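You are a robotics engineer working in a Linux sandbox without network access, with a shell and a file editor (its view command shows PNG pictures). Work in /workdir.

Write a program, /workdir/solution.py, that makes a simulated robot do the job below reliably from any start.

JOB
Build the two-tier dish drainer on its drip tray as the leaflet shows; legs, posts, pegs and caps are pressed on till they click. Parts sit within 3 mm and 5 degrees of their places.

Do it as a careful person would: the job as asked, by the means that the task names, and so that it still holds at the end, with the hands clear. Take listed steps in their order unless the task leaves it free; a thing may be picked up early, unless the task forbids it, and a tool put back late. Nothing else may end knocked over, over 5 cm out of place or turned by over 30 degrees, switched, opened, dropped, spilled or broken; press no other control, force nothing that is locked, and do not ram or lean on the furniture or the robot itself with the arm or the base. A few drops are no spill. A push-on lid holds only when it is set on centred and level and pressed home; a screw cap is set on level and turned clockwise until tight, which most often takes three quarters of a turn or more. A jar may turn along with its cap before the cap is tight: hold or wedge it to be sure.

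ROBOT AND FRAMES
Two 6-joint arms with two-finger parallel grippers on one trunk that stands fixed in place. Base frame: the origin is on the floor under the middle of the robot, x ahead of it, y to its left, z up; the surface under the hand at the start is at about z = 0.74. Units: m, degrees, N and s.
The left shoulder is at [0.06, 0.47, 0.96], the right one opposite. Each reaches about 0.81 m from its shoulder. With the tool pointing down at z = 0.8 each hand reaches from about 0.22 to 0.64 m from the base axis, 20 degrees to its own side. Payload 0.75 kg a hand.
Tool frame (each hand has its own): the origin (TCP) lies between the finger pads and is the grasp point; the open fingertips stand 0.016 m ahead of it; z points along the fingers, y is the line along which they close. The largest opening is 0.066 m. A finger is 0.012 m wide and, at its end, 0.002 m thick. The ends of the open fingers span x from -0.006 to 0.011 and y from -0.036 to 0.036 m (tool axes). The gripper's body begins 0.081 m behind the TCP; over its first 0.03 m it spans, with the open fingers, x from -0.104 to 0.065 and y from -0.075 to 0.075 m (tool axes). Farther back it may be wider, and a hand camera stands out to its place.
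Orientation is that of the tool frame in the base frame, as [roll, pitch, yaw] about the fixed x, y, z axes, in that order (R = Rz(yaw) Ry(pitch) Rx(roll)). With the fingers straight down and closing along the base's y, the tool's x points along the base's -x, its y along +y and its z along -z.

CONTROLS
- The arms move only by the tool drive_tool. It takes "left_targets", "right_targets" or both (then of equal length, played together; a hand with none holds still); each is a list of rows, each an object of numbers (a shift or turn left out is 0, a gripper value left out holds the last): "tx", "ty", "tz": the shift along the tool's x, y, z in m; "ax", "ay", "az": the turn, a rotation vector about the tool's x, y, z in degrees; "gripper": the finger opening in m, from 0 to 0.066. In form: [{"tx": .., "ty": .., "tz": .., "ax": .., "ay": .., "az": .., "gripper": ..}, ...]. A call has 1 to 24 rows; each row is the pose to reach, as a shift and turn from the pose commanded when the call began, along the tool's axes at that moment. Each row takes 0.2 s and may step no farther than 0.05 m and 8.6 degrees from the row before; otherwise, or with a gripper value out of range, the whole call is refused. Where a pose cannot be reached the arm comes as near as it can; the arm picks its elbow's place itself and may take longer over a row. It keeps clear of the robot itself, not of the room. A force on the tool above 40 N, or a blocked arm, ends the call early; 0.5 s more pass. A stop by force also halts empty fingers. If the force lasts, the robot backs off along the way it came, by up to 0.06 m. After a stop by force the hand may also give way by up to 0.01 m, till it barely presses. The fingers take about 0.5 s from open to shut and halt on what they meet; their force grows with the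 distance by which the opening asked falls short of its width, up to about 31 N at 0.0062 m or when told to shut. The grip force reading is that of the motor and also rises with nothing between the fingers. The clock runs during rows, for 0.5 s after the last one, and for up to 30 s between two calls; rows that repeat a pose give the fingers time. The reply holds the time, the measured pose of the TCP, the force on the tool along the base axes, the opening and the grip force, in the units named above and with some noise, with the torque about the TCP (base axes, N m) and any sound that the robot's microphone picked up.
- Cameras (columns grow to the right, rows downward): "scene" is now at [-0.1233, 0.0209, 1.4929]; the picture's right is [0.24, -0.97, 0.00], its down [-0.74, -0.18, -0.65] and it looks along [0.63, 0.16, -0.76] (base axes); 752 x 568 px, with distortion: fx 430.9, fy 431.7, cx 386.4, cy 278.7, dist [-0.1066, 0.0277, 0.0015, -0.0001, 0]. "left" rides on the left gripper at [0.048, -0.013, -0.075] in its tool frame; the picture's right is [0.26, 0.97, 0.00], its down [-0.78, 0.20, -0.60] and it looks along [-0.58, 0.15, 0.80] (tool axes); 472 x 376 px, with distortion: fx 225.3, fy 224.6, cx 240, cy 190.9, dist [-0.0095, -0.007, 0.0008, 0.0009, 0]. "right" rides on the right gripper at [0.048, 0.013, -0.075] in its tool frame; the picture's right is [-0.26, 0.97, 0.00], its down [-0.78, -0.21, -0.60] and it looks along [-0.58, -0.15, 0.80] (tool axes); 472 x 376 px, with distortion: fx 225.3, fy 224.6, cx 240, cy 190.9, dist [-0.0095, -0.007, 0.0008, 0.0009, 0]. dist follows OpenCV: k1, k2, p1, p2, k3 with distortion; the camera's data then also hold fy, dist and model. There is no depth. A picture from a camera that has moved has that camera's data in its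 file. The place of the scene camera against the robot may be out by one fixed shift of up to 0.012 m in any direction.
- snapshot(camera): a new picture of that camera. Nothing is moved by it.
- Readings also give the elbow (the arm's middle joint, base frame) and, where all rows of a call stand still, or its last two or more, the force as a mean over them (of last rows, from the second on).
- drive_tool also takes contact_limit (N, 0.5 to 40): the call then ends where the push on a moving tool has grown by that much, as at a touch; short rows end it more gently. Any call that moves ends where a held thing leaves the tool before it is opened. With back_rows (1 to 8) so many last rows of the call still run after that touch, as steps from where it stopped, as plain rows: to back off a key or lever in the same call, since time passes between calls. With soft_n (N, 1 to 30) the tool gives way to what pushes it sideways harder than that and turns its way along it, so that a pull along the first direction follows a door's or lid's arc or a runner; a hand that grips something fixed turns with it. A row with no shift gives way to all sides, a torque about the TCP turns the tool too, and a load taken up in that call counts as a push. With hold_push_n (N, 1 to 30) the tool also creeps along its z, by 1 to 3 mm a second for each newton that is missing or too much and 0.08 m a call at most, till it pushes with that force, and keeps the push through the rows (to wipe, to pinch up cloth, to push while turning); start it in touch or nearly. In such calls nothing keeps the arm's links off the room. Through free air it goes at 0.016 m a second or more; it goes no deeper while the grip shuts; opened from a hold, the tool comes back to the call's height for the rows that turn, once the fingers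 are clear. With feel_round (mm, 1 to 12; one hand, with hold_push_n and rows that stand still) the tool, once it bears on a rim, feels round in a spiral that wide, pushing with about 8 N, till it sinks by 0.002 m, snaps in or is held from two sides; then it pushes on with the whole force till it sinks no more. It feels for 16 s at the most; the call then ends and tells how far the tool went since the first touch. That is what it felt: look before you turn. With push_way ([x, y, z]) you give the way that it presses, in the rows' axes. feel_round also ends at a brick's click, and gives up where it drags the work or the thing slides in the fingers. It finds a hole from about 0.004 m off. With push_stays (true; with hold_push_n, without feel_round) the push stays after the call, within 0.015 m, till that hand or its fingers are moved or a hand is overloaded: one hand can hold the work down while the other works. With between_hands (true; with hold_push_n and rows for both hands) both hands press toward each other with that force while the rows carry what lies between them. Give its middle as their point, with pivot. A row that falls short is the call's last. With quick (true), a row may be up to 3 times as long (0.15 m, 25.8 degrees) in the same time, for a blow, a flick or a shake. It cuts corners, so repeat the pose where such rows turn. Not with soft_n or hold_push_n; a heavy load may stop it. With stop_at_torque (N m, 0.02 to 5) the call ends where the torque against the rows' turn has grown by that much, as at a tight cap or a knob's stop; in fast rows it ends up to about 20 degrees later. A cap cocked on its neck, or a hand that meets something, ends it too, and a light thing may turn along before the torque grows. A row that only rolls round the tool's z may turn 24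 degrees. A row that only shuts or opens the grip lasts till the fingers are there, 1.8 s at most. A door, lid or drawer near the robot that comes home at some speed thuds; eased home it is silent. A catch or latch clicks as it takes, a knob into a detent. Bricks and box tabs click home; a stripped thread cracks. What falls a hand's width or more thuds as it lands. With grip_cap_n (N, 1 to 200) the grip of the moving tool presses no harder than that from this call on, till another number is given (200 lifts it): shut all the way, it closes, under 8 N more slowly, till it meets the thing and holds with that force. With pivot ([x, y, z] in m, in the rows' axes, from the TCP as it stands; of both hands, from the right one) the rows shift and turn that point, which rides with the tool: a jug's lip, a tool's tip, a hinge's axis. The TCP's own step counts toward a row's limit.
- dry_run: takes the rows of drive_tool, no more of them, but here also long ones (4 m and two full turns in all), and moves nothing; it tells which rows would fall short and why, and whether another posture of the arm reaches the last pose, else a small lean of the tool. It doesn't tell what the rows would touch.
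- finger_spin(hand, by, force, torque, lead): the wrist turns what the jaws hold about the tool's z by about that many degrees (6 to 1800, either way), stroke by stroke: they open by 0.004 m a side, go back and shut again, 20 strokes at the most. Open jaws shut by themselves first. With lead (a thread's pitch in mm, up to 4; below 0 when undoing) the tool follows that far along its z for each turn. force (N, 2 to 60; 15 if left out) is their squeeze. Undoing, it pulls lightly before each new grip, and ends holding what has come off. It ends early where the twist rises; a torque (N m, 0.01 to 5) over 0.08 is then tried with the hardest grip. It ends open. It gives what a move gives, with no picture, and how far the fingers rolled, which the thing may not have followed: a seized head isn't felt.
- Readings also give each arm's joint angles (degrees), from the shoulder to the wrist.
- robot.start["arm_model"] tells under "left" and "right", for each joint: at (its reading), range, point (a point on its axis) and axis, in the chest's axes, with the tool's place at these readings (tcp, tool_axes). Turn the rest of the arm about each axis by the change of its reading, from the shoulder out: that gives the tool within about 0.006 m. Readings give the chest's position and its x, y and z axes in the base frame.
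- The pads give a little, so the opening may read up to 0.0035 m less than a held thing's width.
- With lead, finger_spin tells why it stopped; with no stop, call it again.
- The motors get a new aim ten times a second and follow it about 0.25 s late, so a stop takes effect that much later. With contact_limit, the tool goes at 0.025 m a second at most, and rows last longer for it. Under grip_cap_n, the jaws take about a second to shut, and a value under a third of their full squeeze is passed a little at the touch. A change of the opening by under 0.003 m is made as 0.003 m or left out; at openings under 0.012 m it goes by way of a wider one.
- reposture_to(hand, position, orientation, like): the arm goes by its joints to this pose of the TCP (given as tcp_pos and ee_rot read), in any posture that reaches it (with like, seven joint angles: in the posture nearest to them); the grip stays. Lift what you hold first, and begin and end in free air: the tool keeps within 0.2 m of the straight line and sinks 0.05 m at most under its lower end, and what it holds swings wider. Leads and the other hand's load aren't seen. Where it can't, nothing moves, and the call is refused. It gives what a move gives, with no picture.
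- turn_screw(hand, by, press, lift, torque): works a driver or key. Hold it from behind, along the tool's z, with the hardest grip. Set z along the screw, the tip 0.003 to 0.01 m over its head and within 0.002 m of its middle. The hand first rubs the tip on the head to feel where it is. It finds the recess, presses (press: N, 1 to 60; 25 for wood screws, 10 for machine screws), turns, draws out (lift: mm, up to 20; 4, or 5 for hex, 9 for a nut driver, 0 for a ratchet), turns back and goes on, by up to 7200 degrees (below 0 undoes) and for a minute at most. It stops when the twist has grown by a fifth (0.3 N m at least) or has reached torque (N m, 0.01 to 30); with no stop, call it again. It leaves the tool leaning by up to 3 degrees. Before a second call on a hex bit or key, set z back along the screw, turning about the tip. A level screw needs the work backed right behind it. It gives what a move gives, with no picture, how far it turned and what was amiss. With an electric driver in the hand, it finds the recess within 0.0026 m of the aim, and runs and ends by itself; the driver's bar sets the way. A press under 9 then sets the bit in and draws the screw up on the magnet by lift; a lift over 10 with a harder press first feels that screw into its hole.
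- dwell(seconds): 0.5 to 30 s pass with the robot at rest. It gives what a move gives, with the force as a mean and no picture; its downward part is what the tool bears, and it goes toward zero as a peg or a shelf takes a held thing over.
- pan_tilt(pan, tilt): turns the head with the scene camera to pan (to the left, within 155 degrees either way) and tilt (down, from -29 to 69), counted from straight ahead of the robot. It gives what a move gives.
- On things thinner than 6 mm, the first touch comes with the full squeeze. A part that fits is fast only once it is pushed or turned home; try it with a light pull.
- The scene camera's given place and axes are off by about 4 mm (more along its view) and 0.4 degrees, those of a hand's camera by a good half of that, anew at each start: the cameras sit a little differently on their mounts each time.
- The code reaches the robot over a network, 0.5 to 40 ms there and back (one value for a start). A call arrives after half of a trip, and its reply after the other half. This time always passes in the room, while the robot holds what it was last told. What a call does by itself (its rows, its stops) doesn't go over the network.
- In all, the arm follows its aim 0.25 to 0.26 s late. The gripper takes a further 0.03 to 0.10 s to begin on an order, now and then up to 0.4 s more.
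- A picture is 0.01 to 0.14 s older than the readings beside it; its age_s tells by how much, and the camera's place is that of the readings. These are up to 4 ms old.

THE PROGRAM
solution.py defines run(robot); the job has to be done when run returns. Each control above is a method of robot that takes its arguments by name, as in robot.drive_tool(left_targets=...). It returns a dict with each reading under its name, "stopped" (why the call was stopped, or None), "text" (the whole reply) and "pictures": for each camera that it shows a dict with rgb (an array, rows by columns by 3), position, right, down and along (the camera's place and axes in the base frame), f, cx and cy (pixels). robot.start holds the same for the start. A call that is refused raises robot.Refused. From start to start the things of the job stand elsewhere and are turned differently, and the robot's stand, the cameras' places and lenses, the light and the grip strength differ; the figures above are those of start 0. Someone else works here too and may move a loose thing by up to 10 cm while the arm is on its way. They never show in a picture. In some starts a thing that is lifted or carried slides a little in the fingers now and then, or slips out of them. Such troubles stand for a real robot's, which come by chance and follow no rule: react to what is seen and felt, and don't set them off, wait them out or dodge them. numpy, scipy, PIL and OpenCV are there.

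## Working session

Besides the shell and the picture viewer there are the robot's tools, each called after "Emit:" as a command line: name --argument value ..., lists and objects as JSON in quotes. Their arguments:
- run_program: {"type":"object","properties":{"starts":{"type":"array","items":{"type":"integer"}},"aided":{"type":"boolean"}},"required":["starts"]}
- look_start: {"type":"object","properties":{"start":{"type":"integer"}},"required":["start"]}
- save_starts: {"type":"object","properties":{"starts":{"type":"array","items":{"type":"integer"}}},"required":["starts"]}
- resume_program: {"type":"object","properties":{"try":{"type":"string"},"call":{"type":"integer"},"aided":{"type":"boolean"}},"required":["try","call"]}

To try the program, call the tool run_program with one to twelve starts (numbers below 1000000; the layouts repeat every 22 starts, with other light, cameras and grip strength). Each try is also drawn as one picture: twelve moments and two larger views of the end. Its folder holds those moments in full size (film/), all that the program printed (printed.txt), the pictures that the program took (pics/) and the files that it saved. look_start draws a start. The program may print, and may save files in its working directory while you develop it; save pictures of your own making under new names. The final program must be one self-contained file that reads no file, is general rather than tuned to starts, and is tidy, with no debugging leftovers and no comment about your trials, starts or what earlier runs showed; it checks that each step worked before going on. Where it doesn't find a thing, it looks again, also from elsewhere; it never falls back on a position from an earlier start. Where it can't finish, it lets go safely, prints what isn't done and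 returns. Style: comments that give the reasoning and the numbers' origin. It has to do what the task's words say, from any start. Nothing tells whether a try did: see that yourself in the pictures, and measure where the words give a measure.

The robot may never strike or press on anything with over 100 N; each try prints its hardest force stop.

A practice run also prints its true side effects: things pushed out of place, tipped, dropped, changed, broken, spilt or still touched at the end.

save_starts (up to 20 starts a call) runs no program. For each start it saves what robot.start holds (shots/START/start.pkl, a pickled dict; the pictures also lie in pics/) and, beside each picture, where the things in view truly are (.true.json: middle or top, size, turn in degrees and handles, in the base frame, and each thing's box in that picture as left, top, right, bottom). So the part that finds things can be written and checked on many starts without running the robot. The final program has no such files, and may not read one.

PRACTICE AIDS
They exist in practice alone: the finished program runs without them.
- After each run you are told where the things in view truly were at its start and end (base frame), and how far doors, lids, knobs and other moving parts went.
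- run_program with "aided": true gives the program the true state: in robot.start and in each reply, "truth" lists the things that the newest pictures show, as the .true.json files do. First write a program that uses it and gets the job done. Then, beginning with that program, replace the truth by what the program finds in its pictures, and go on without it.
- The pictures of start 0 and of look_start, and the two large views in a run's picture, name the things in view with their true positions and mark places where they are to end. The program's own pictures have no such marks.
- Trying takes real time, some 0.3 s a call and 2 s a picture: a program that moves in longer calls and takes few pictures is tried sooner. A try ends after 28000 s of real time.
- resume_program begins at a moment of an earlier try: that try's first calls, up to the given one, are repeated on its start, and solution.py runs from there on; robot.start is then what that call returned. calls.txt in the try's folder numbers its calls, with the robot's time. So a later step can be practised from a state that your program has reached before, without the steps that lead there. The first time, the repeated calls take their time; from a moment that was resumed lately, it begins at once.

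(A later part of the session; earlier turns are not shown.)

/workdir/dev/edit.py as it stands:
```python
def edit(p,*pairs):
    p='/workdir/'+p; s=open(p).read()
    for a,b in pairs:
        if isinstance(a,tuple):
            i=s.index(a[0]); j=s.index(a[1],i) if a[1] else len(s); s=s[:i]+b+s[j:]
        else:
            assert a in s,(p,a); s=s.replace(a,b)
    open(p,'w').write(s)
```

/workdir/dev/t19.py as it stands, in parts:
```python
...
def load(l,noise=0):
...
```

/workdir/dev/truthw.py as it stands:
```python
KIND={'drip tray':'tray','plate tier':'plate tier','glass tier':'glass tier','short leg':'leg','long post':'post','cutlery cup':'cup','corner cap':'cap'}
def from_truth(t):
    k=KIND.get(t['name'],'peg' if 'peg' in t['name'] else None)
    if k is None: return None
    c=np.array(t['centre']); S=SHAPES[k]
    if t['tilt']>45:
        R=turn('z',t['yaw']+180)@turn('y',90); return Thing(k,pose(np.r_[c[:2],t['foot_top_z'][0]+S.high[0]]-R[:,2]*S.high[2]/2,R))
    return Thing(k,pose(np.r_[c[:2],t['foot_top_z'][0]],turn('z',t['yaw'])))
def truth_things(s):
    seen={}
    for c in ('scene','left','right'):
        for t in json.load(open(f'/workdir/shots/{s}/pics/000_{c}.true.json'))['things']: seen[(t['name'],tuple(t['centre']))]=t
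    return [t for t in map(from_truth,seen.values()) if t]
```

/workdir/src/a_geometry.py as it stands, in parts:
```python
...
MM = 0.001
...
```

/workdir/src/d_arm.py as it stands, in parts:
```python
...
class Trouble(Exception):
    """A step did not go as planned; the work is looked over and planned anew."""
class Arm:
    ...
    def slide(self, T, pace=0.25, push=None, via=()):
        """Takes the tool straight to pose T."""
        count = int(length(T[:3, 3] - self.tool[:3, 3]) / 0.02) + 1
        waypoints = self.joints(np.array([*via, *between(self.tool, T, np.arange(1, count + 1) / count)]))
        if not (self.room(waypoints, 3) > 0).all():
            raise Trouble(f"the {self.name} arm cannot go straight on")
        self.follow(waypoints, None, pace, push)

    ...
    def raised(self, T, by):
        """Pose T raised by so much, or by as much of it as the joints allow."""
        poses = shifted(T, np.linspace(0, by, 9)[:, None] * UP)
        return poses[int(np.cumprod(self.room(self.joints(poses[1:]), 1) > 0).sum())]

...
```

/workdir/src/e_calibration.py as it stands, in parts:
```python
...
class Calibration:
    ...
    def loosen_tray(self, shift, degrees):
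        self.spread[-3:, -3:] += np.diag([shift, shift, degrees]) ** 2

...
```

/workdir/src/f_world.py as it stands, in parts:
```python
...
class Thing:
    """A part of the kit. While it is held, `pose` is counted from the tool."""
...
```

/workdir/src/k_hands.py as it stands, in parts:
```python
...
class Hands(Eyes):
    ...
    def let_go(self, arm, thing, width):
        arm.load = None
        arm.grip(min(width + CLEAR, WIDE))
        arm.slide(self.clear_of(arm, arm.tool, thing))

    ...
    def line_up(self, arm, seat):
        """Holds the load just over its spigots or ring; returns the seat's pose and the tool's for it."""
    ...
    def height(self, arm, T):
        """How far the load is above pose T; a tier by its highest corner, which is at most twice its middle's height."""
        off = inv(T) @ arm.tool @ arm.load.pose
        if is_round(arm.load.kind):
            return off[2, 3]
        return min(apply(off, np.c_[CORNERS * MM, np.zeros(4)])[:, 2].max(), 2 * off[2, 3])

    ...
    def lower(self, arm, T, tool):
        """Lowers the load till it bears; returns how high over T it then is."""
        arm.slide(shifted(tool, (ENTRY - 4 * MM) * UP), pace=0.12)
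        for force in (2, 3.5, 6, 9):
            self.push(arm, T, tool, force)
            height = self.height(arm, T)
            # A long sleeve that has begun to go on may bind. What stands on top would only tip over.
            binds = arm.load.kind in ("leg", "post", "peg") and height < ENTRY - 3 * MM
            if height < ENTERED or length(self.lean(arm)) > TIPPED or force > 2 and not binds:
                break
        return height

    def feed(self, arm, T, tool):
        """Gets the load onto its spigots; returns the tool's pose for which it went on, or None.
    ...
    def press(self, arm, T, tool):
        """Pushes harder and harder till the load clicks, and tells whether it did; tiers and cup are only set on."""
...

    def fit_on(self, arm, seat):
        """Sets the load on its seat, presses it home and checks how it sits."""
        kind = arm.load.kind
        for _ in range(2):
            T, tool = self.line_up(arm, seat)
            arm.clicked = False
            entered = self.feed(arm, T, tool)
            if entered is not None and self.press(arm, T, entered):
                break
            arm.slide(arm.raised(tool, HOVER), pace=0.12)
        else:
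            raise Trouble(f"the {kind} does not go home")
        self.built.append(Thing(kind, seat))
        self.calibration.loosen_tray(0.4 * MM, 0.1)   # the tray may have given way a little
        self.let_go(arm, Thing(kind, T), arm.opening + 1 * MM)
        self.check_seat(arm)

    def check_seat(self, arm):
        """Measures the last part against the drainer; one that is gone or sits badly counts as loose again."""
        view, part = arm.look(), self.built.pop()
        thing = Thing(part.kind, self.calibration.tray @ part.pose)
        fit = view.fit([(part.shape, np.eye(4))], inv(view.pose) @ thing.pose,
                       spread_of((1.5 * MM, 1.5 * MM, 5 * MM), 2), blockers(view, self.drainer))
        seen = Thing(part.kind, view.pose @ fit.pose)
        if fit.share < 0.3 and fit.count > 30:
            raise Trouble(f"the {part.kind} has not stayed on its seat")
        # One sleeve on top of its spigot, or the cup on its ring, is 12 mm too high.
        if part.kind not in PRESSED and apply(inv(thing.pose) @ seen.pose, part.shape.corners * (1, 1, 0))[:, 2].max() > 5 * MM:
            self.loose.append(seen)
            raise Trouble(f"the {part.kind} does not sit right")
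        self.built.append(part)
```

```bash
cd /workdir/dev; python - <<'E'
from edit import edit
edit('src/k_hands.py',
('''            height = self.height(arm, T)
            # A long sleeve''','''            height = 0 if arm.clicked else self.height(arm, T)
            # A long sleeve'''),
(('''    def fit_on(self, arm, seat):''','''    def check_seat'''),
'''    def set_home(self, arm, seat):
        """One go at getting the load home; returns the seat's pose if it did, else None."""
        kind, (T, tool) = arm.load.kind, self.line_up(arm, seat)
        arm.clicked = False
        try:
            entered = self.feed(arm, T, tool)
            if entered is not None and self.press(arm, T, entered):
                return T
        except Trouble:
            if arm.clicked:   # it is home for all that
                arm.load = None
                self.built.append(Thing(kind, seat))
            elif arm.load is None:   # most likely it stands loose on its spigots
                self.loose.append(Thing(kind, T))
            raise
        arm.slide(arm.raised(tool, HOVER), pace=0.12)
        return None

    def fit_on(self, arm, seat):
        """Sets the load on its seat, presses it home and checks how it sits."""
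        kind, T = arm.load.kind, self.set_home(arm, seat)
        T = self.set_home(arm, seat) if T is None else T
        if T is None:
            raise Trouble(f"the {kind} does not go home")
        self.built.append(Thing(kind, seat))
        self.calibration.loosen_tray(0.4 * MM, 0.1)   # the tray may have given way a little
        self.let_go(arm, Thing(kind, T), arm.opening + 1 * MM)
        self.check_seat(arm)

'''))
E
cat ../src/a_geometry.py ../src/b_shapes.py; sed -n '76,$p' ../src/c_vision.py
```

```text
import itertools
from collections import defaultdict

import cv2
import numpy as np
from scipy import ndimage
from scipy.linalg import block_diag
from scipy.optimize import linear_sum_assignment
from scipy.sparse.csgraph import dijkstra
from scipy.spatial import ConvexHull, cKDTree
from scipy.spatial.transform import Rotation

MM = 0.001
DEG = np.pi / 180
UP = np.array([0.0, 0.0, 1.0])
TABLE = 0.74


# ---------------------------------------------------------------- poses (4 x 4, single or stacked)

def length(v):
    return np.linalg.norm(v, axis=-1)


def unit(v):
    return np.asarray(v, float) / np.maximum(length(v), 1e-12)[..., None]


def turn(axis, degrees):
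    """Rotation matrix about "x", "y" or "z"."""
    c, s = np.cos(np.multiply(degrees, DEG)), np.sin(np.multiply(degrees, DEG))
    i, j, k = {"x": (0, 1, 2), "y": (1, 2, 0), "z": (2, 0, 1)}[axis]
    R = np.zeros(np.shape(c) + (3, 3))
    R[..., i, i], R[..., j, j], R[..., k, k], R[..., j, k], R[..., k, j] = 1, c, c, -s, s
    return R


def pose(p=(0, 0, 0), R=np.eye(3)):
    T = np.zeros(np.broadcast_shapes(np.shape(p)[:-1], np.shape(R)[:-2]) + (4, 4))
    T[..., :3, :3], T[..., :3, 3], T[..., 3, 3] = R, p, 1
    return T


def inv(T):
    R = np.swapaxes(T[..., :3, :3], -1, -2)
    return pose(-(R @ T[..., :3, 3:])[..., 0], R)


def apply(T, points):
    moved = np.asarray(points, float) @ np.swapaxes(T[..., :3, :3], -1, -2)
    return moved + (T[..., :3, 3] if np.ndim(points) == 1 else T[..., None, :3, 3])


def shifted(T, by):
    return pose(T[..., :3, 3] + by, T[..., :3, :3])


def from_six(v):
    """Pose from a shift and a rotation vector (radians)."""
    return pose(v[:3], cv2.Rodrigues(np.array(v[3:], float))[0])


def to_six(T):
    return np.concatenate([T[..., :3, 3], Rotation.from_matrix(T[..., :3, :3]).as_rotvec()], -1)


def cross_matrix(v):
    return np.cross(np.eye(3), v)


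def carry(T):
    """Turns a small motion (six numbers) in the axes of T into the same motion in the outer axes."""
    R = T[:3, :3]
    return np.block([[R, cross_matrix(T[:3, 3]) @ R], [np.zeros((3, 3)), R]])


def spread_of(shift, degrees, T=np.eye(4)):
    """Covariance of a small motion with these deviations about the origin and in the axes of T."""
    sizes = np.r_[np.broadcast_to(shift, 3), np.broadcast_to(degrees, 3) * DEG]
    return carry(T) @ np.diag(sizes ** 2) @ carry(T).T


def heading(v):
    return np.arctan2(v[..., 1], v[..., 0]) / DEG


def level(degrees):
    """Level unit vector with this heading."""
    return turn("z", degrees)[..., 0]


def wrap(degrees, period=360):
    return (degrees + period / 2) % period - period / 2


def angle(a, b):
    return np.arccos(np.clip((unit(a) * unit(b)).sum(-1), -1, 1)) / DEG


def swing(a, b):
    """The shortest rotation that takes direction a to direction b."""
    return from_six(np.r_[0, 0, 0, unit(np.cross(a, b)) * angle(a, b) * DEG])[:3, :3]


def between(A, B, shares):
    """Poses on the straight way from A to B."""
    step = to_six(inv(A) @ B)
    return np.array([A @ from_six(s * step) for s in shares])


def grid(*axes):
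    return np.array(list(itertools.product(*axes)), float)
# ---------------------------------------------------------------- shapes

class Shape:
    """A rigid thing, made of straight edges, bodies of revolution about z and boxes (given in mm).

    lines: (from, to, wall, dark). Where a level face meets an upright one, `wall` is the
        upright one's normal and `dark` is -1 if it lies below the edge, +1 if above: lit from
        above it is the darker one, which tells an edge from its parallel neighbours.
    rounds: (x, y, profile), the profile a list of (radius, z) that runs up the outside.
    boxes: (low corner, high corner); they hide what lies behind them, and are in the way.
    """

    def __init__(self, lines=(), rounds=(), boxes=()):
        self.lines = [(np.array(a) * MM, np.array(b) * MM, np.array(wall), dark) for a, b, wall, dark in lines]
        self.rounds = [(np.array([x, y, 0.0]) * MM, np.array(p, float) * MM) for x, y, p in rounds]
        self.boxes = np.array(boxes, float).reshape(-1, 2, 3) * MM
        # Each rising piece of a profile as (x, y, least radius, from z, to z, greatest radius).
        self.drums = np.array([(c[0], c[1], min(a[0], b[0]), a[1], b[1], max(a[0], b[0])) for c, p in self.rounds
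                               for a, b in zip(p, p[1:]) if b[1] > a[1]]).reshape(-1, 6)
        ring = level(np.arange(0, 360, 30))
        self.pieces = [grid(*box.T) for box in self.boxes] + [
            np.vstack([c + r * ring + z * UP for r, z in p[i:i + 2]])
            for c, p in self.rounds for i in range(len(p) - 1) if p[i + 1, 1] > p[i, 1]]
        self.corners = np.vstack(self.pieces)
        self.low, self.high = self.corners.min(0), self.corners.max(0)

    def distance(self, points):
        """How far these points are from the shape; negative inside."""
        x, y, z = points.T[:, None]
        (x0, y0, z0), (x1, y1, z1) = self.boxes.transpose(1, 2, 0)[..., None]
        cx, cy, _, foot, top, radius = self.drums.T[..., None]
        nearest = np.full(len(points), np.inf)
        for out in ([np.maximum(x0 - x, x - x1), np.maximum(y0 - y, y - y1), np.maximum(z0 - z, z - z1)],
                    [np.hypot(x - cx, y - cy) - radius, np.maximum(foot - z, z - top)]):
            gap = np.sqrt(sum(np.maximum(o, 0) ** 2 for o in out)) + np.minimum(np.max(out, 0), 0)
            nearest = np.minimum(nearest, gap.min(0, initial=np.inf))
        return nearest

    def edges(self, eye, focal, spacing, upright):
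        """Rows (point, tangent, way to the dark side or 0), about `spacing` pixels apart."""
        rows = [np.zeros((0, 9))]

        def straight(a, b, dark=0):
            way, middle = b - a, (a + b) / 2 - eye
            far, size = np.sqrt(middle @ middle), np.sqrt(way @ way)
            across = np.sqrt(max(size ** 2 - (way @ middle / far) ** 2, 0))
            n = int(min(across * focal / max(far, 0.05) / spacing + 0.5, 70))
            if n:
                rows.append(np.c_[a + (np.arange(n)[:, None] + 0.5) / n * way,
                                  np.tile(np.r_[way / size, 0, 0, dark], (n, 1))])

        for a, b, wall, dark in self.lines:
            straight(a, b, dark * (wall @ (eye - a) > 0 and eye[2] > a[2]))
        for centre, profile in self.rounds:
            e = eye - centre
            run = np.diff(profile, axis=0)
            normal = unit(run[:, ::-1] * (1, -1))
            reach = np.hypot(e[0], e[1])
            # A face is seen where normal_r * reach * cos(bearing) exceeds this.
            limit = normal[:, 0] * profile[:-1, 0] + normal[:, 1] * (profile[:-1, 1] - e[2])
            for i in range(len(run)):
                if abs(limit[i]) < normal[i, 0] * reach:
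                    for side in (1, -1):
                        out = level(heading(e) + side * np.arccos(limit[i] / normal[i, 0] / reach) / DEG)
                        straight(*(centre + r * out + z * UP for r, z in profile[i:i + 2]))
            for i in range(1, len(run)):
                r, z = profile[i]
                far = max(np.hypot(reach, e[2] - z), 0.03)
                n = int(np.clip(2 * np.pi * r * focal / far / spacing * 1.3, 8, 80))
                a = np.arange(n) * 2 * np.pi / n
                out, zero = np.c_[np.cos(a), np.sin(a), np.zeros(n)], np.zeros(n)
                below, above = (normal[k, 0] * (out @ e) > limit[k] for k in (i - 1, i))
                crease = below & above & (normal[i - 1] @ normal[i] < 0.6)
                dark = upright * crease * (run[i, 1] if normal[i, 1] < normal[i - 1, 1] else -run[i - 1, 1])
                ring = np.c_[centre + r * out + z * UP, -out[:, 1], out[:, 0], zero, zero, zero, np.sign(dark)]
                rows.append(ring[(below != above) | crease])
        return np.vstack(rows)

    def hides(self, eye, points, grow=-0.3 * MM):
        """Which of these points lie behind the shape (or inside it), seen from the eye."""
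        ray = points - eye
        ray[np.abs(ray) < 1e-9] = 1e-9
        hidden = np.zeros(len(points), bool)
        if len(self.boxes):
            a = (self.boxes[:, None, 0] - grow - eye) / ray
            b = (self.boxes[:, None, 1] + grow - eye) / ray
            enter, leave = np.minimum(a, b).max(2), np.maximum(a, b).min(2)
            hidden |= ((enter < leave) & (enter < 1) & (leave > 0)).any(0)
        if len(self.drums):
            off = eye[:2] - self.drums[:, :2]
            qa, qb = (ray[:, :2] ** 2).sum(1), off @ ray[:, :2].T
            root = qb ** 2 - qa * ((off ** 2).sum(1) - (self.drums[:, 2] + grow) ** 2)[:, None]
            half = np.sqrt(np.maximum(root, 0))
            a = (self.drums[:, 3:4] - grow - eye[2]) / ray[:, 2]
            b = (self.drums[:, 4:5] + grow - eye[2]) / ray[:, 2]
            enter = np.maximum((-qb - half) / qa, np.minimum(a, b))
            leave = np.minimum((half - qb) / qa, np.maximum(a, b))
            hidden |= ((enter < leave) & (enter < 1) & (leave > 0)).any(0)
        return hidden


def skin(pieces, spacing):
    """Points about `spacing` apart on the faces of convex pieces, with their corners first."""
    points = [piece[ConvexHull(piece).vertices] for piece in pieces]
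    for piece in pieces:
        for triangle in piece[ConvexHull(piece).simplices]:
            n = int(length(triangle - np.roll(triangle, 1, 0)).max() / spacing * 1.5) + 1
            points.append(np.array([(i, j, n - i - j) for i in range(n + 1) for j in range(n + 1 - i)]) / n @ triangle)
    points = np.vstack(points)
    tree, kept = cKDTree(points), np.ones(len(points), bool)
    for i in range(len(points)):
        if kept[i]:
            kept[[k for k in tree.query_ball_point(points[i], 0.75 * spacing) if k != i]] = False
    return points[kept]


def rectangle(x, y, z, outward=1, dark=0, gap=0):
    """The edges of a level rectangle, on walls that face outward (1) or inward (-1), less its corners."""
    corners = np.array([(x, y, z), (-x, y, z), (-x, -y, z), (x, -y, z)], float)
    return [(a + gap * unit(b - a), b - gap * unit(b - a), outward * np.cross(b - a, UP), dark)
            for a, b in zip(corners, np.roll(corners, -1, 0))]


def walls(x, y, thick, z0, z1):
    """Four walls round a rectangle whose outer half sizes are x and y."""
    return [((-x, y - thick, z0), (x, y, z1)), ((-x, -y, z0), (x, thick - y, z1)),
            ((x - thick, -y, z0), (x, y, z1)), ((-x, -y, z0), (thick - x, y, z1))]


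def spigot(radius, z0, z1, chamfer=1.4):
    return [(radius, z0), (radius, z1 - chamfer), (radius - chamfer, z1), (0, z1)]


# ---------------------------------------------------------------- the kit
# Sizes in mm, measured by fitting these outlines to close-up pictures of the parts. Every part
# has its origin in the middle of its underside and z up as it stands in the finished drainer.

CORNERS = grid((-110, 110), (-65, 65))
RACK_X, RING_X = -35.0, 124.8          # middle of the rack and of the cup's ring along the tray
TRAY_FLOOR, STUD_SEAT = 5.9, 10.0
LEG_RISE, TIER_RISE, POST_RISE = 30.0, 29.9, 95.1   # from a part's underside to the seat of the next
PEG_PITCH, PEG_SEAT = 65.8, 6.4
WALL_X, WALL_Y, WALL_TOP = 112.8, 67.8, 26.7        # a tier's walls, to their middle


def tray_shape():
    x, y, wall, top = 165.2, 86.0, 2.8, 16.6
    lines = (rectangle(x, y, top, 1, -1) + rectangle(x - wall, y - wall, top, -1, -1) + rectangle(x, y, 2.7)
             + rectangle(x - wall, y - wall, TRAY_FLOOR, -1, 1))
    stud = [(15, TRAY_FLOOR), (11.9, TRAY_FLOOR), (11.9, STUD_SEAT)] + spigot(5.8, STUD_SEAT, 22.2)
    ring = [(35, TRAY_FLOOR), (30.1, TRAY_FLOOR), (30.1, 18.4), (25.5, 18.4), (25.5, TRAY_FLOOR)]
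    return Shape(lines, [(RACK_X + a, b, stud) for a, b in CORNERS] + [(RING_X, 0, ring)],
                 walls(x, y, wall, 0, top) + [((-x, -y, 0), (x, y, TRAY_FLOOR))])


def tier_shape(ribbed):
    """A frame with a sleeve at each corner, nine slats and a centre strip; ribs or three studs on it."""
    half, floor, slat, strip = 1.6, 4.15, 4.75, 12.8
    x, y, slats = WALL_X + half, WALL_Y + half, np.arange(-88, 89, 22)
    lines = (rectangle(x, y, WALL_TOP, 1, -1, 17) + rectangle(x, y, 0.3, gap=17)
             + rectangle(x - 2 * half, y - 2 * half, WALL_TOP, -1, -1, 14))
    boxes = walls(x, y, 2 * half, 0, WALL_TOP) + [((-x, -strip, 0), (x, strip, floor))]
    rounds = [(a, b, [(0, 0), (13, 0), (13, TIER_RISE)] + spigot(5.7, TIER_RISE, 42.2, 0.9)) for a, b in CORNERS]
    for a, b in zip(np.r_[2 * half - x, slats + slat], np.r_[slats - slat, x - 2 * half]):
        lines += [((a, s * strip, floor), (b, s * strip, floor), (0, s, 0), -1) for s in (1, -1)]
    for at in slats:
        boxes.append(((at - slat, -y, 0), (at + slat, y, floor)))
        for s, t in grid((1, -1), (1, -1)):
            lines.append(((at + s * slat, t * strip, floor), (at + s * slat, t * 66, floor), (s, 0, 0), -1))
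        if ribbed:
            boxes += [((at - 1.45, -wide, floor), (at + 1.45, wide, top)) for wide, top in ((28, 22), (34, 13))]
            for s in (1, -1):
                foot, top = np.array([at + s * 1.45, 39.6, floor]), np.array([at + s * 1.45, 27.8, 22])
                other = np.array([1, -1, 1])
                lines += [(a, b, (s, 0, 0), dark) for a, b, dark in (
                    (top, top * other, -1), (foot, foot * other, 1), (foot, top, 0), (foot * other, top * other, 0))]
    if not ribbed:
        stud = [(12.8, floor), (11.8, floor), (11.8, PEG_SEAT)] + spigot(4.4, PEG_SEAT, 17.6, 0.9)
        rounds += [(k * PEG_PITCH, 0, stud) for k in (-1, 0, 1)]
    return Shape(lines, rounds, boxes)


def turned(profile):
    return Shape(rounds=[(0, 0, profile)])


def tube(rise):
    """A leg or post: a socket below, a spigot above."""
    return turned([(6.1, 3), (6.1, 0), (10.35, 0), (10.35, rise)] + spigot(5.8, rise, rise + 12.1))


SHAPES = {
    "tray": tray_shape(), "plate tier": tier_shape(True), "glass tier": tier_shape(False),
    "leg": tube(LEG_RISE), "post": tube(POST_RISE),
    "cup": turned([(0, 0), (23.6, 0), (25.4, 42), (27.2, 85), (25.0, 85), (24.0, 65)]),
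    "peg": turned([(4.7, 3), (4.7, 0), (11.25, 0), (11.25, 12), (9.35, 37), (7.45, 61.7), (6.7, 64.6), (4.8, 67),
                   (2.5, 68.1), (0, 68.5)]),
    "cap": turned([(6.1, 3), (6.1, 0), (12.05, 0), (12.05, 13), (11.3, 17), (7.8, 19.6), (4, 20.7), (0, 21)]),
}
        for k in range(16):
            chosen = np.abs(wrap(way - 22.5 * k)) < 18
            self.near[k, v[chosen], u[chosen]] = np.minimum(self.edge_size[chosen] / 5, 1)
            self.near[k] = cv2.GaussianBlur(cv2.dilate(self.near[k], np.ones((3, 3), np.uint8)), (0, 0), 1.2)

    def visible(self, T, parts, blockers=(), spacing=4.0):
        """The edges to be seen of parts [(shape, pose in the frame T)], in that frame.

        blockers: (shape, pose in the camera's frame) of other things that may be in the way.
        """
        found = []
        for shape, where in parts:
            upright = (self.pose @ T @ where)[2, 2] > 0.9
            rows = shape.edges(inv(T @ where)[:3, 3], self.focal[0], spacing, upright)
            found.append(np.c_[apply(where, rows[:, :3]), rows[:, 3:6] @ where[:3, :3].T,
                               rows[:, 6:] @ where[:3, :3].T])
        found = np.vstack(found)
        found = found[self.shows(apply(T, found[:, :3]))]
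        for shape, where, grow in ([(s, T @ w, -0.3 * MM) for s, w in parts]
                                   + [(s, w, 1.5 * MM) for s, w in blockers]):
            back = inv(where)
            found = found[~shape.hides(back[:3, 3], apply(back @ T, found[:, :3]), grow)]
        return found

    def outline(self, T, edges):
        """Pixels of these edges, their normals (to the bright side), and where that side is known."""
        pixels, ahead, dark = (self.project(apply(T, edges[:, :3] + step))
                               for step in (0, 1e-4 * edges[:, 3:6], 1e-4 * edges[:, 6:]))
        normal = unit((ahead - pixels)[:, ::-1] * (1, -1) + 1e-12)
        side = ((dark - pixels) * normal).sum(1)
        return pixels, normal * np.where(side > 0, -1, 1)[:, None], side != 0

    def match(self, T, edges, within):
        """For each edge point the distance to the picture's nearest like edge, and its slope by T."""
        pixels, normal, sided = self.outline(T, edges)
        (gap, index), (other_gap, other) = (
            self.tree.query(np.c_[pixels, s * TURN_WEIGHT * normal], distance_upper_bound=within + 2.5)
            for s in (1, -1))
        swap = ~sided & (other_gap < gap)
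        found = np.isfinite(gap) | swap
        index = np.where(found, np.where(swap, other, index), 0)
        error = np.where(found, ((self.edge_at[index] - pixels) * normal).sum(1), 1e3)
        seen = apply(T, edges[:, :3])
        pull = normal * self.focal / seen[:, 2:]
        pull = np.c_[pull, -(pull * seen[:, :2]).sum(1) / seen[:, 2]] @ T[:3, :3]
        return error, np.c_[pull, np.cross(edges[:, :3], pull)]

    def settle(self, T, edges, prior, widths):
        """Gauss-Newton on the edges' distances, with a Tukey weight that narrows step by step."""
        expected, stiffness = prior
        for width in widths:
            error, slope = self.match(T, edges, width)
            weight = np.maximum(1 - (error / width) ** 2, 0) ** 2
            # Neighbouring points err alike, so each counts as if it were good to 1 pixel only.
            known = (slope.T * weight) @ slope
            step = np.linalg.solve(known + stiffness, slope.T @ (weight * error)
                                   - stiffness @ to_six(inv(expected) @ T))
            T = T @ from_six(step)
        return T, known, np.exp(-0.5 * (error / 0.8) ** 2).mean()

    def fit(self, parts, expected, spread, blockers=(), tries=8):
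        """Fits the pose of parts in the camera's frame to the picture's edges.

        spread: covariance of the shift and turn by which `expected` may be off, in its own axes.
        """
        self.find_edges()
        spread = np.diag(np.square(spread)) if np.ndim(spread) == 1 else spread
        prior = (expected, np.linalg.inv(spread))
        edges, spacing = self.visible(expected, parts, blockers), 3.0
        if len(edges) < 50:   # a small or distant thing
            edges, spacing = self.visible(expected, parts, blockers, 1.5), 1.5
        if len(edges) < 12:
            return Fit(expected, np.zeros((6, 6)), 0.0, len(edges))
        few = edges[::max(1, len(edges) // 200)]

        def tried(start, widths):
            T, _, share = self.settle(start, few, prior, widths)
            off = to_six(inv(expected) @ T)
            return share - 0.003 * off @ prior[1] @ off, T

        best = max((tried(T, (8, 6, 5, 4, 3, 2.5, 2, 2)) for T in self.guesses(expected, spread, few, tries)),
                   key=lambda b: b[0])
        # A fit may hang on a neighbouring edge: shake it along the ways that it is least sure of.
        root = np.linalg.cholesky(spread)
        slope = self.match(best[1], few, 2)[1] @ root
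        sizes, ways = np.linalg.eigh(slope.T @ slope / len(few))
        for size, way in zip(sizes, ways.T):
            if np.sqrt(max(size, 0)) > 0.8:
                shake = root @ way * 2.2 / np.sqrt(size)
                best = max([best] + [tried(best[1] @ from_six(s * shake), (3, 3, 2.5, 2, 2)) for s in (1, -1)],
                           key=lambda b: b[0])
        T = best[1]
        for widths in ((3, 2.5, 2), (2, 1.6, 1.6, 1.6)):
            edges = self.visible(T, parts, blockers, spacing)
            if len(edges) < 12:
                return Fit(expected, np.zeros((6, 6)), 0.0, len(edges))
            T, known, share = self.settle(T, edges, prior, widths)
        return Fit(T, known, share, len(edges))

    def guesses(self, expected, spread, edges, count):
        """Starting poses: the likeliest ways to be off, each scored by the edges that it meets."""
        pixels, normal, sided = self.outline(expected, edges)
        root = np.linalg.cholesky(spread)
        moves = np.array([self.project(apply(expected @ from_six(1e-2 * v), edges[:, :3])) - pixels
                          for v in root.T]) * 1e2
        ways, sizes, _ = np.linalg.svd(moves.reshape(6, -1) / np.sqrt(len(edges)), full_matrices=False)
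        # A grid about 3 pixels fine, out to 3 standard deviations, along the four main ways.
        fine = max(3.0, (np.prod(np.maximum(6 * sizes[:4], 3.0)) / 6000) ** 0.25)
        axes = [np.arange(-int(3 * s / fine), int(3 * s / fine) + 1) * fine / s for s in sizes[:4]]
        grid = np.array(list(itertools.product(*axes))) @ ways[:, :4].T
        grid = grid[np.linalg.norm(grid, axis=1) < 3.3]
        moved = pixels + (grid @ moves.reshape(6, -1)).reshape(len(grid), -1, 2)
        u, v = (np.clip(moved[..., k].round().astype(int), 0, self.free.shape[1 - k] - 1) for k in (0, 1))
        way = np.round(np.arctan2(normal[:, 1], normal[:, 0]) / np.pi * 8).astype(int) % 16
        near = np.maximum(self.near[way, v, u], self.near[(way + 8) % 16, v, u] * ~sided)
        chosen = []
        for i in np.argsort(0.004 * (grid ** 2).sum(1) - near.mean(1))[:200]:
            if len(chosen) < count and all(np.abs(moved[i] - moved[k]).mean() > 2.0 for k in chosen):
                chosen.append(i)
        return [expected] + [expected @ from_six(root @ grid[i]) for i in chosen]


class Fit:
    """A fitted pose, the information the picture gave on it, and the share found of `count` edge points."""

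    def __init__(self, T, known, share, count):
        self.pose, self.known, self.share, self.count = T, known, share, count
```

```bash
cd /workdir; ls; wc -l src/*; cat dev/build.py; cat dev/conf.json; ls dev/resume.txt 2>/dev/null && cat dev/resume.txt; cat dev/harness.py
```

```text
dev
pics
runs
shots
solution.py
src
start0
tools_truth.py
   112 src/a_geometry.py
   199 src/b_shapes.py
   202 src/c_vision.py
   290 src/d_arm.py
    65 src/e_calibration.py
   137 src/f_world.py
   127 src/g_grasps.py
   264 src/h_search.py
   141 src/i_plans.py
   245 src/j_eyes.py
   262 src/k_hands.py
   183 src/l_job.py
  2227 total
import glob
parts=[open(f).read().strip('\n') for f in sorted(glob.glob('/workdir/src/*.py'))]
open('/workdir/solution.py','w').write('\n\n\n'.join(parts)+'\n')
{"drop":{}}
# dev only: logging around the real program
import glob,pickle,sys,time,json,traceback
for _f in sorted(glob.glob('/workdir/src/*.py')): exec(compile(open(_f).read(),_f,'exec'))
exec(open('/workdir/dev/truthw.py').read())
for _g in GRASPS.values(): _g.leans=np.round(np.degrees(np.arctan2(_g.poses[:,0,2,0]*-1,-_g.poses[:,0,2,2])))
np.set_printoptions(suppress=True,linewidth=200,precision=1); np.seterr(all='ignore')
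LOG=open('log.txt','w'); FITS=[]
class Spy:
    def __init__(s,robot): s.r=robot; s.start=robot.start; s.Refused=robot.Refused; s.n=0; s.t=0; s.truth=robot.start.get('truth'); s.pic=None
    def __getattr__(s,name):
        f=getattr(s.r,name)
        def call(**k):
            drop=False
            if name=='drive_tool' and DROP[0]:
                key=list(k)[0]; rows=k[key]; n=FAULT.integers(1,max(len(rows)-2,2)); DROP[0]=False; drop=True
                k={key:[dict(r,gripper=0.066) if i>=n else r for i,r in enumerate(rows[:n+4])]}; log('INJECT drop at row',n,'of',len(rows))
            r=f(**k)
            if drop: r=dict(r,stopped='left the tool')
            s.n+=1; s.t=r.get('time',s.t); s.last=r
            if r.get('pictures'): s.pic=list(r['pictures'].values())[0]; s.truth=r.get('truth')
            extra=[l for l in r['text'].split('\n') if "joints allow" not in l and not any(l.startswith(p) for p in("left_",'right_','time','chest','head'))]
            if name!='snapshot' and (r['stopped'] or len(extra)>0): log('   [%s] %s | %s'%(name,r['stopped'],' / '.join(extra)[:300]))
            return r
        return call
SPY=None; DROP=[False]; CONF=json.load(open('/workdir/dev/conf.json')); FAULT=None
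def log(*a):
    print('%3d %6.1f'%(SPY.n,SPY.t) if SPY else '',*a,file=LOG); LOG.flush()
def six(T): return to_six(T)/np.repeat([MM,DEG],3)
_fit=View.fit
def fit(self,parts,expected,spread,blockers=(),tries=8):
    t=time.process_time(); f=_fit(self,parts,expected,spread,blockers,tries); names={id(v):k for k,v in SHAPES.items()}
    pk=[(names.get(id(s)),T) for s,T in parts]; bk=[(names.get(id(s)),T) for s,T in blockers]
    im=cv2.resize(self.rgb[...,::-1],None,fx=2,fy=2,interpolation=cv2.INTER_CUBIC)
    try:
        for u in self.project(apply(f.pose,self.visible(f.pose,parts,blockers,2.5)[:,:3])):
            x,y=np.round((u+.5)*2-.5).astype(int); im[y:y+1,x:x+1]=(0,0,255)
    except Exception as e: pass
    n=len(FITS); FITS.append(n); cv2.putText(im,'%d %s %.2f'%(n,pk[-1][0],f.share),(4,18),0,.6,(0,255,0),2); cv2.imwrite('fit%03d.jpg'%n,im,[cv2.IMWRITE_JPEG_QUALITY,92])
    pickle.dump(dict(pic=SPY.pic,pose=self.pose,free=self.free,parts=pk,blockers=bk,expected=expected,spread=spread,fit=f.pose),open('fit%03d.pkl'%n,'wb'))
    log('  fit',n,pk[-1][0],'share %.2f n %d'%(f.share,f.count),'off',six(inv(expected)@f.pose),'%.1fs'%(time.process_time()-t))
    LASTFIT[0]=six(inv(expected)@f.pose)
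    return f
LASTFIT=[0]
View.fit=fit
_follow=Arm.follow; MOVELOG=[]
def follow(self,waypoints,opening=None,pace=1.0,push=None):
    b=(self.name,self.reading.copy(),self.aim.copy(),np.array(waypoints)-self.errors[:6],push,self.load.kind if self.load else None,SPY.t)
    try: _follow(self,waypoints,opening,pace,push)
    finally: MOVELOG.append(b+(self.reading.copy(),None if self.aim is None else self.aim.copy(),self.force.copy(),SPY.t)); len(MOVELOG)%10==0 and pickle.dump(MOVELOG,open('moves.pkl','wb'))
Arm.follow=follow
def spy(robot):
    global SPY
    SPY=Spy(robot); return SPY

_print=print
def print(*a,**k):
    if 'file' in k: return _print(*a,**k)
    e=sys.exc_info()[1]
    if e is not None and not isinstance(e,Trouble): log(traceback.format_exc()); a=('EXC',)+a
    log('PRINT',*a); _print('%.0f'%SPY.t,*a)
def wrapm(cls,name,before=None,after=None):
    f=getattr(cls,name)
    def g(self,*a,**k):
        if before: before(self,*a,**k)
        t=time.process_time(); r=f(self,*a,**k)
        if after: after(self,r,time.process_time()-t,*a,**k)
        return r
    setattr(cls,name,g)
def true_near(thing):
    th=[t for t in (SPY.truth or []) if from_truth(t) and from_truth(t).kind==thing.kind]
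    if not th: return None
    t=min(th,key=lambda t:length(np.array(t['centre'])-thing.middle)); d=(np.array(t['centre'])-thing.middle)*1e3; return '%s tilt %d'%(d,t['tilt']) if length(d)<50 else None
wrapm(Job,'move',before=lambda s,t,m,seat=None:log('===== MOVE',t.kind,t.middle*1e3,'axis',t.pose[:3,2],' > '.join('%s lean %d at %s%s to %s'%(a.name,GRASPS[t.kind].leans[k],GRASPS[t.kind].points[k].astype(int).tolist(),'' if np.isfinite(GRASPS[t.kind].pressing[k]) else ' tip','seat' if T is None else str(np.round(T[:3,3]*1e3).astype(int).tolist())+str(np.round(T[:3,2],1).tolist())) for a,k,T in m),'' if seat is None else seat[:3,3]*1e3))
wrapm(Hands,'twist',before=lambda s,t,a,tools,w:log('===== TWIST',a.name,t.kind,t.middle*1e3,'heading %.0f radial %.0f skew %.0f'%(heading(t.pose[:3,2]),heading(t.middle-a.origin),90-angle(tools[0][:3,1],UP))))
wrapm(Hands,'put_away',before=lambda s,a:log('===== PUT AWAY',a.load.kind))
wrapm(Eyes,'travel',before=lambda s,a,*x:a.load is not None and FAULT.random()<CONF['drop'].get(a.load.kind,0) and [s.park(o) for o in s.arms if o is not a] and DROP.__setitem__(0,True))
wrapm(Eyes,'search_closely',before=lambda s,n:any(map(s.missing,STEPS)) and log('===== SEARCH',n))
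wrapm(Eyes,'see_loose',after=lambda s,r,dt,a,t:log(' loose',t.middle*1e3,'hd %.0f lead %.2f'%(heading(t.pose[:3,2]),t.lead),'truth-',true_near(t)))
wrapm(Eyes,'see_load',after=lambda s,r,dt,a,v:PRESS[0] is None and log(' load open %.1f'%(a.opening*1e3),'F %.0f'%a.reply[a.name+'_finger_force'],'truth-',true_near(Thing(a.load.kind,a.tool@a.load.pose))))
wrapm(Eyes,'calibrate',after=lambda s,r,dt,a:log('errors',a.errors[:6],a.errors[6:9]*1e3,a.errors[9:12]/DEG,a.errors[12:]*1e3))
wrapm(Eyes,'take_stock',after=lambda s,r,dt,*a,**k:any(map(s.missing,STEPS)) and log('stock %.0fs'%dt,k,{k:s.missing(k) for k in STEPS if s.missing(k)}))
wrapm(Hands,'close_on',after=lambda s,r,dt,a,*x:log(' closed %.1f'%(a.opening*1e3),'off',six(inv(r)@a.tool),'q',a.q))
wrapm(Hands,'check_seat',after=lambda s,r,dt,a:log(' SEAT',s.built[-1].kind,LASTFIT[0],'truth-',true_near(s.drainer[-1])))
PRESS=[None]
wrapm(Hands,'feed',before=lambda s,a,T,tool:(PRESS.__setitem__(0,T),state(a,'start q %s'%a.q)),after=lambda s,r,dt,*a:r is None and (PRESS.__setitem__(0,None),log(' NOT FED')))
wrapm(Hands,'press',after=lambda s,r,dt,*a:(PRESS.__setitem__(0,None),log(' pressed',r)))
wrapm(Job,'recover',before=lambda s:PRESS.__setitem__(0,None))
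def state(a,what):
    off=inv(PRESS[0])@a.tool@a.load.pose; log('  ',what,'at',off[:3,3]*1e3,'axis',off[:2,2]/DEG,'F',a.force,'open %.1f'%(a.opening*1e3))
wrapm(Hands,'push',after=lambda s,r,dt,a,T,tool,force:state(a,'push %s'%force))
_find=Search.find
def find(self,*a,**k):
    View.fit=_fit
    try: return _find(self,*a,**k)
    finally: View.fit=fit
Search.find=find
def save_state(J):
    seats=[(k,[i for i,x in enumerate(STEPS[k]) if x is b.pose][0]) if b.kind!='tray' else None for b in J.built for k in [b.kind]]
    d=dict(job={k:v for k,v in J.__dict__.items() if k not in('robot','arms','calibration','built','loose','doubted','clutter')},
      arms=[{k:v for k,v in a.__dict__.items() if k not in('robot','errors','load')} for a in J.arms],values=J.calibration.values,spread=J.calibration.spread,seats=seats,
      loose=[(t.kind,t.pose,t.lead) for t in J.loose],clutter=J.clutter.__dict__,t=SPY.t)
    for a in d['arms']: a['reply']={k:v for k,v in a['reply'].items() if k!='pictures'}
    d['clutter']={k:(v.astype(np.float16) if v.dtype==float else v) for k,v in d['clutter'].items()}
    pickle.dump(d,open('state%d.pkl'%SPY.n,'wb')); log('STATE',SPY.n)
def load_state(J,path):
    d=pickle.load(open(path,'rb')); J.__dict__.update(d['job']); J.calibration.values[:]=d['values']; J.calibration.spread=d['spread']
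    for a,x in zip(J.arms,d['arms']): a.__dict__.update(x)
    J.built=[Thing('tray',np.eye(4)) if x is None else Thing(x[0],STEPS[x[0]][x[1]]) for x in d['seats']]; J.loose=[Thing(*x) for x in d['loose']]
    J.clutter=Clutter.__new__(Clutter); J.clutter.__dict__.update({k:(v.astype(float) if v.dtype==np.float16 else v) for k,v in d['clutter'].items()})
wrapm(Job,'advance',before=lambda s,k:save_state(s))
def run(robot):
    global FAULT
    FAULT=np.random.default_rng(int(robot.start['pictures']['scene']['rgb'].sum()) if robot.start['time']<1 else 1)
    J=Job(spy(robot))
    if robot.start['time']>1:
        path=open('/workdir/dev/resume.txt').read().strip(); load_state(J,path); SPY.n=int(path.split('state')[-1][:-4]); log('resumed',path,robot.start['time'])
        prep=Job.recover; first=[1]
        J.recover=lambda:first.pop() if first else prep(J)
    try: J.work()
    except BaseException: log(traceback.format_exc()); print('CRASH',traceback.format_exc()[-300:])
    try:
        if SPY.truth is not None and not J.undone(): J.travel(J.arms[0],J.viewpoints(J.arms[0],np.tile(J.drainer[-6].middle,(900,1)),np.random.default_rng(0))[0]); J.arms[0].look(); log('FINAL',[(t['name'],t['centre'],t['tilt']) for t in SPY.truth if t['tilt']]); J.park(J.arms[0])
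    except Exception as e: log('final',e)
    print('built',len(J.built)-1,'of 18, cpu %.0f'%time.process_time())
```

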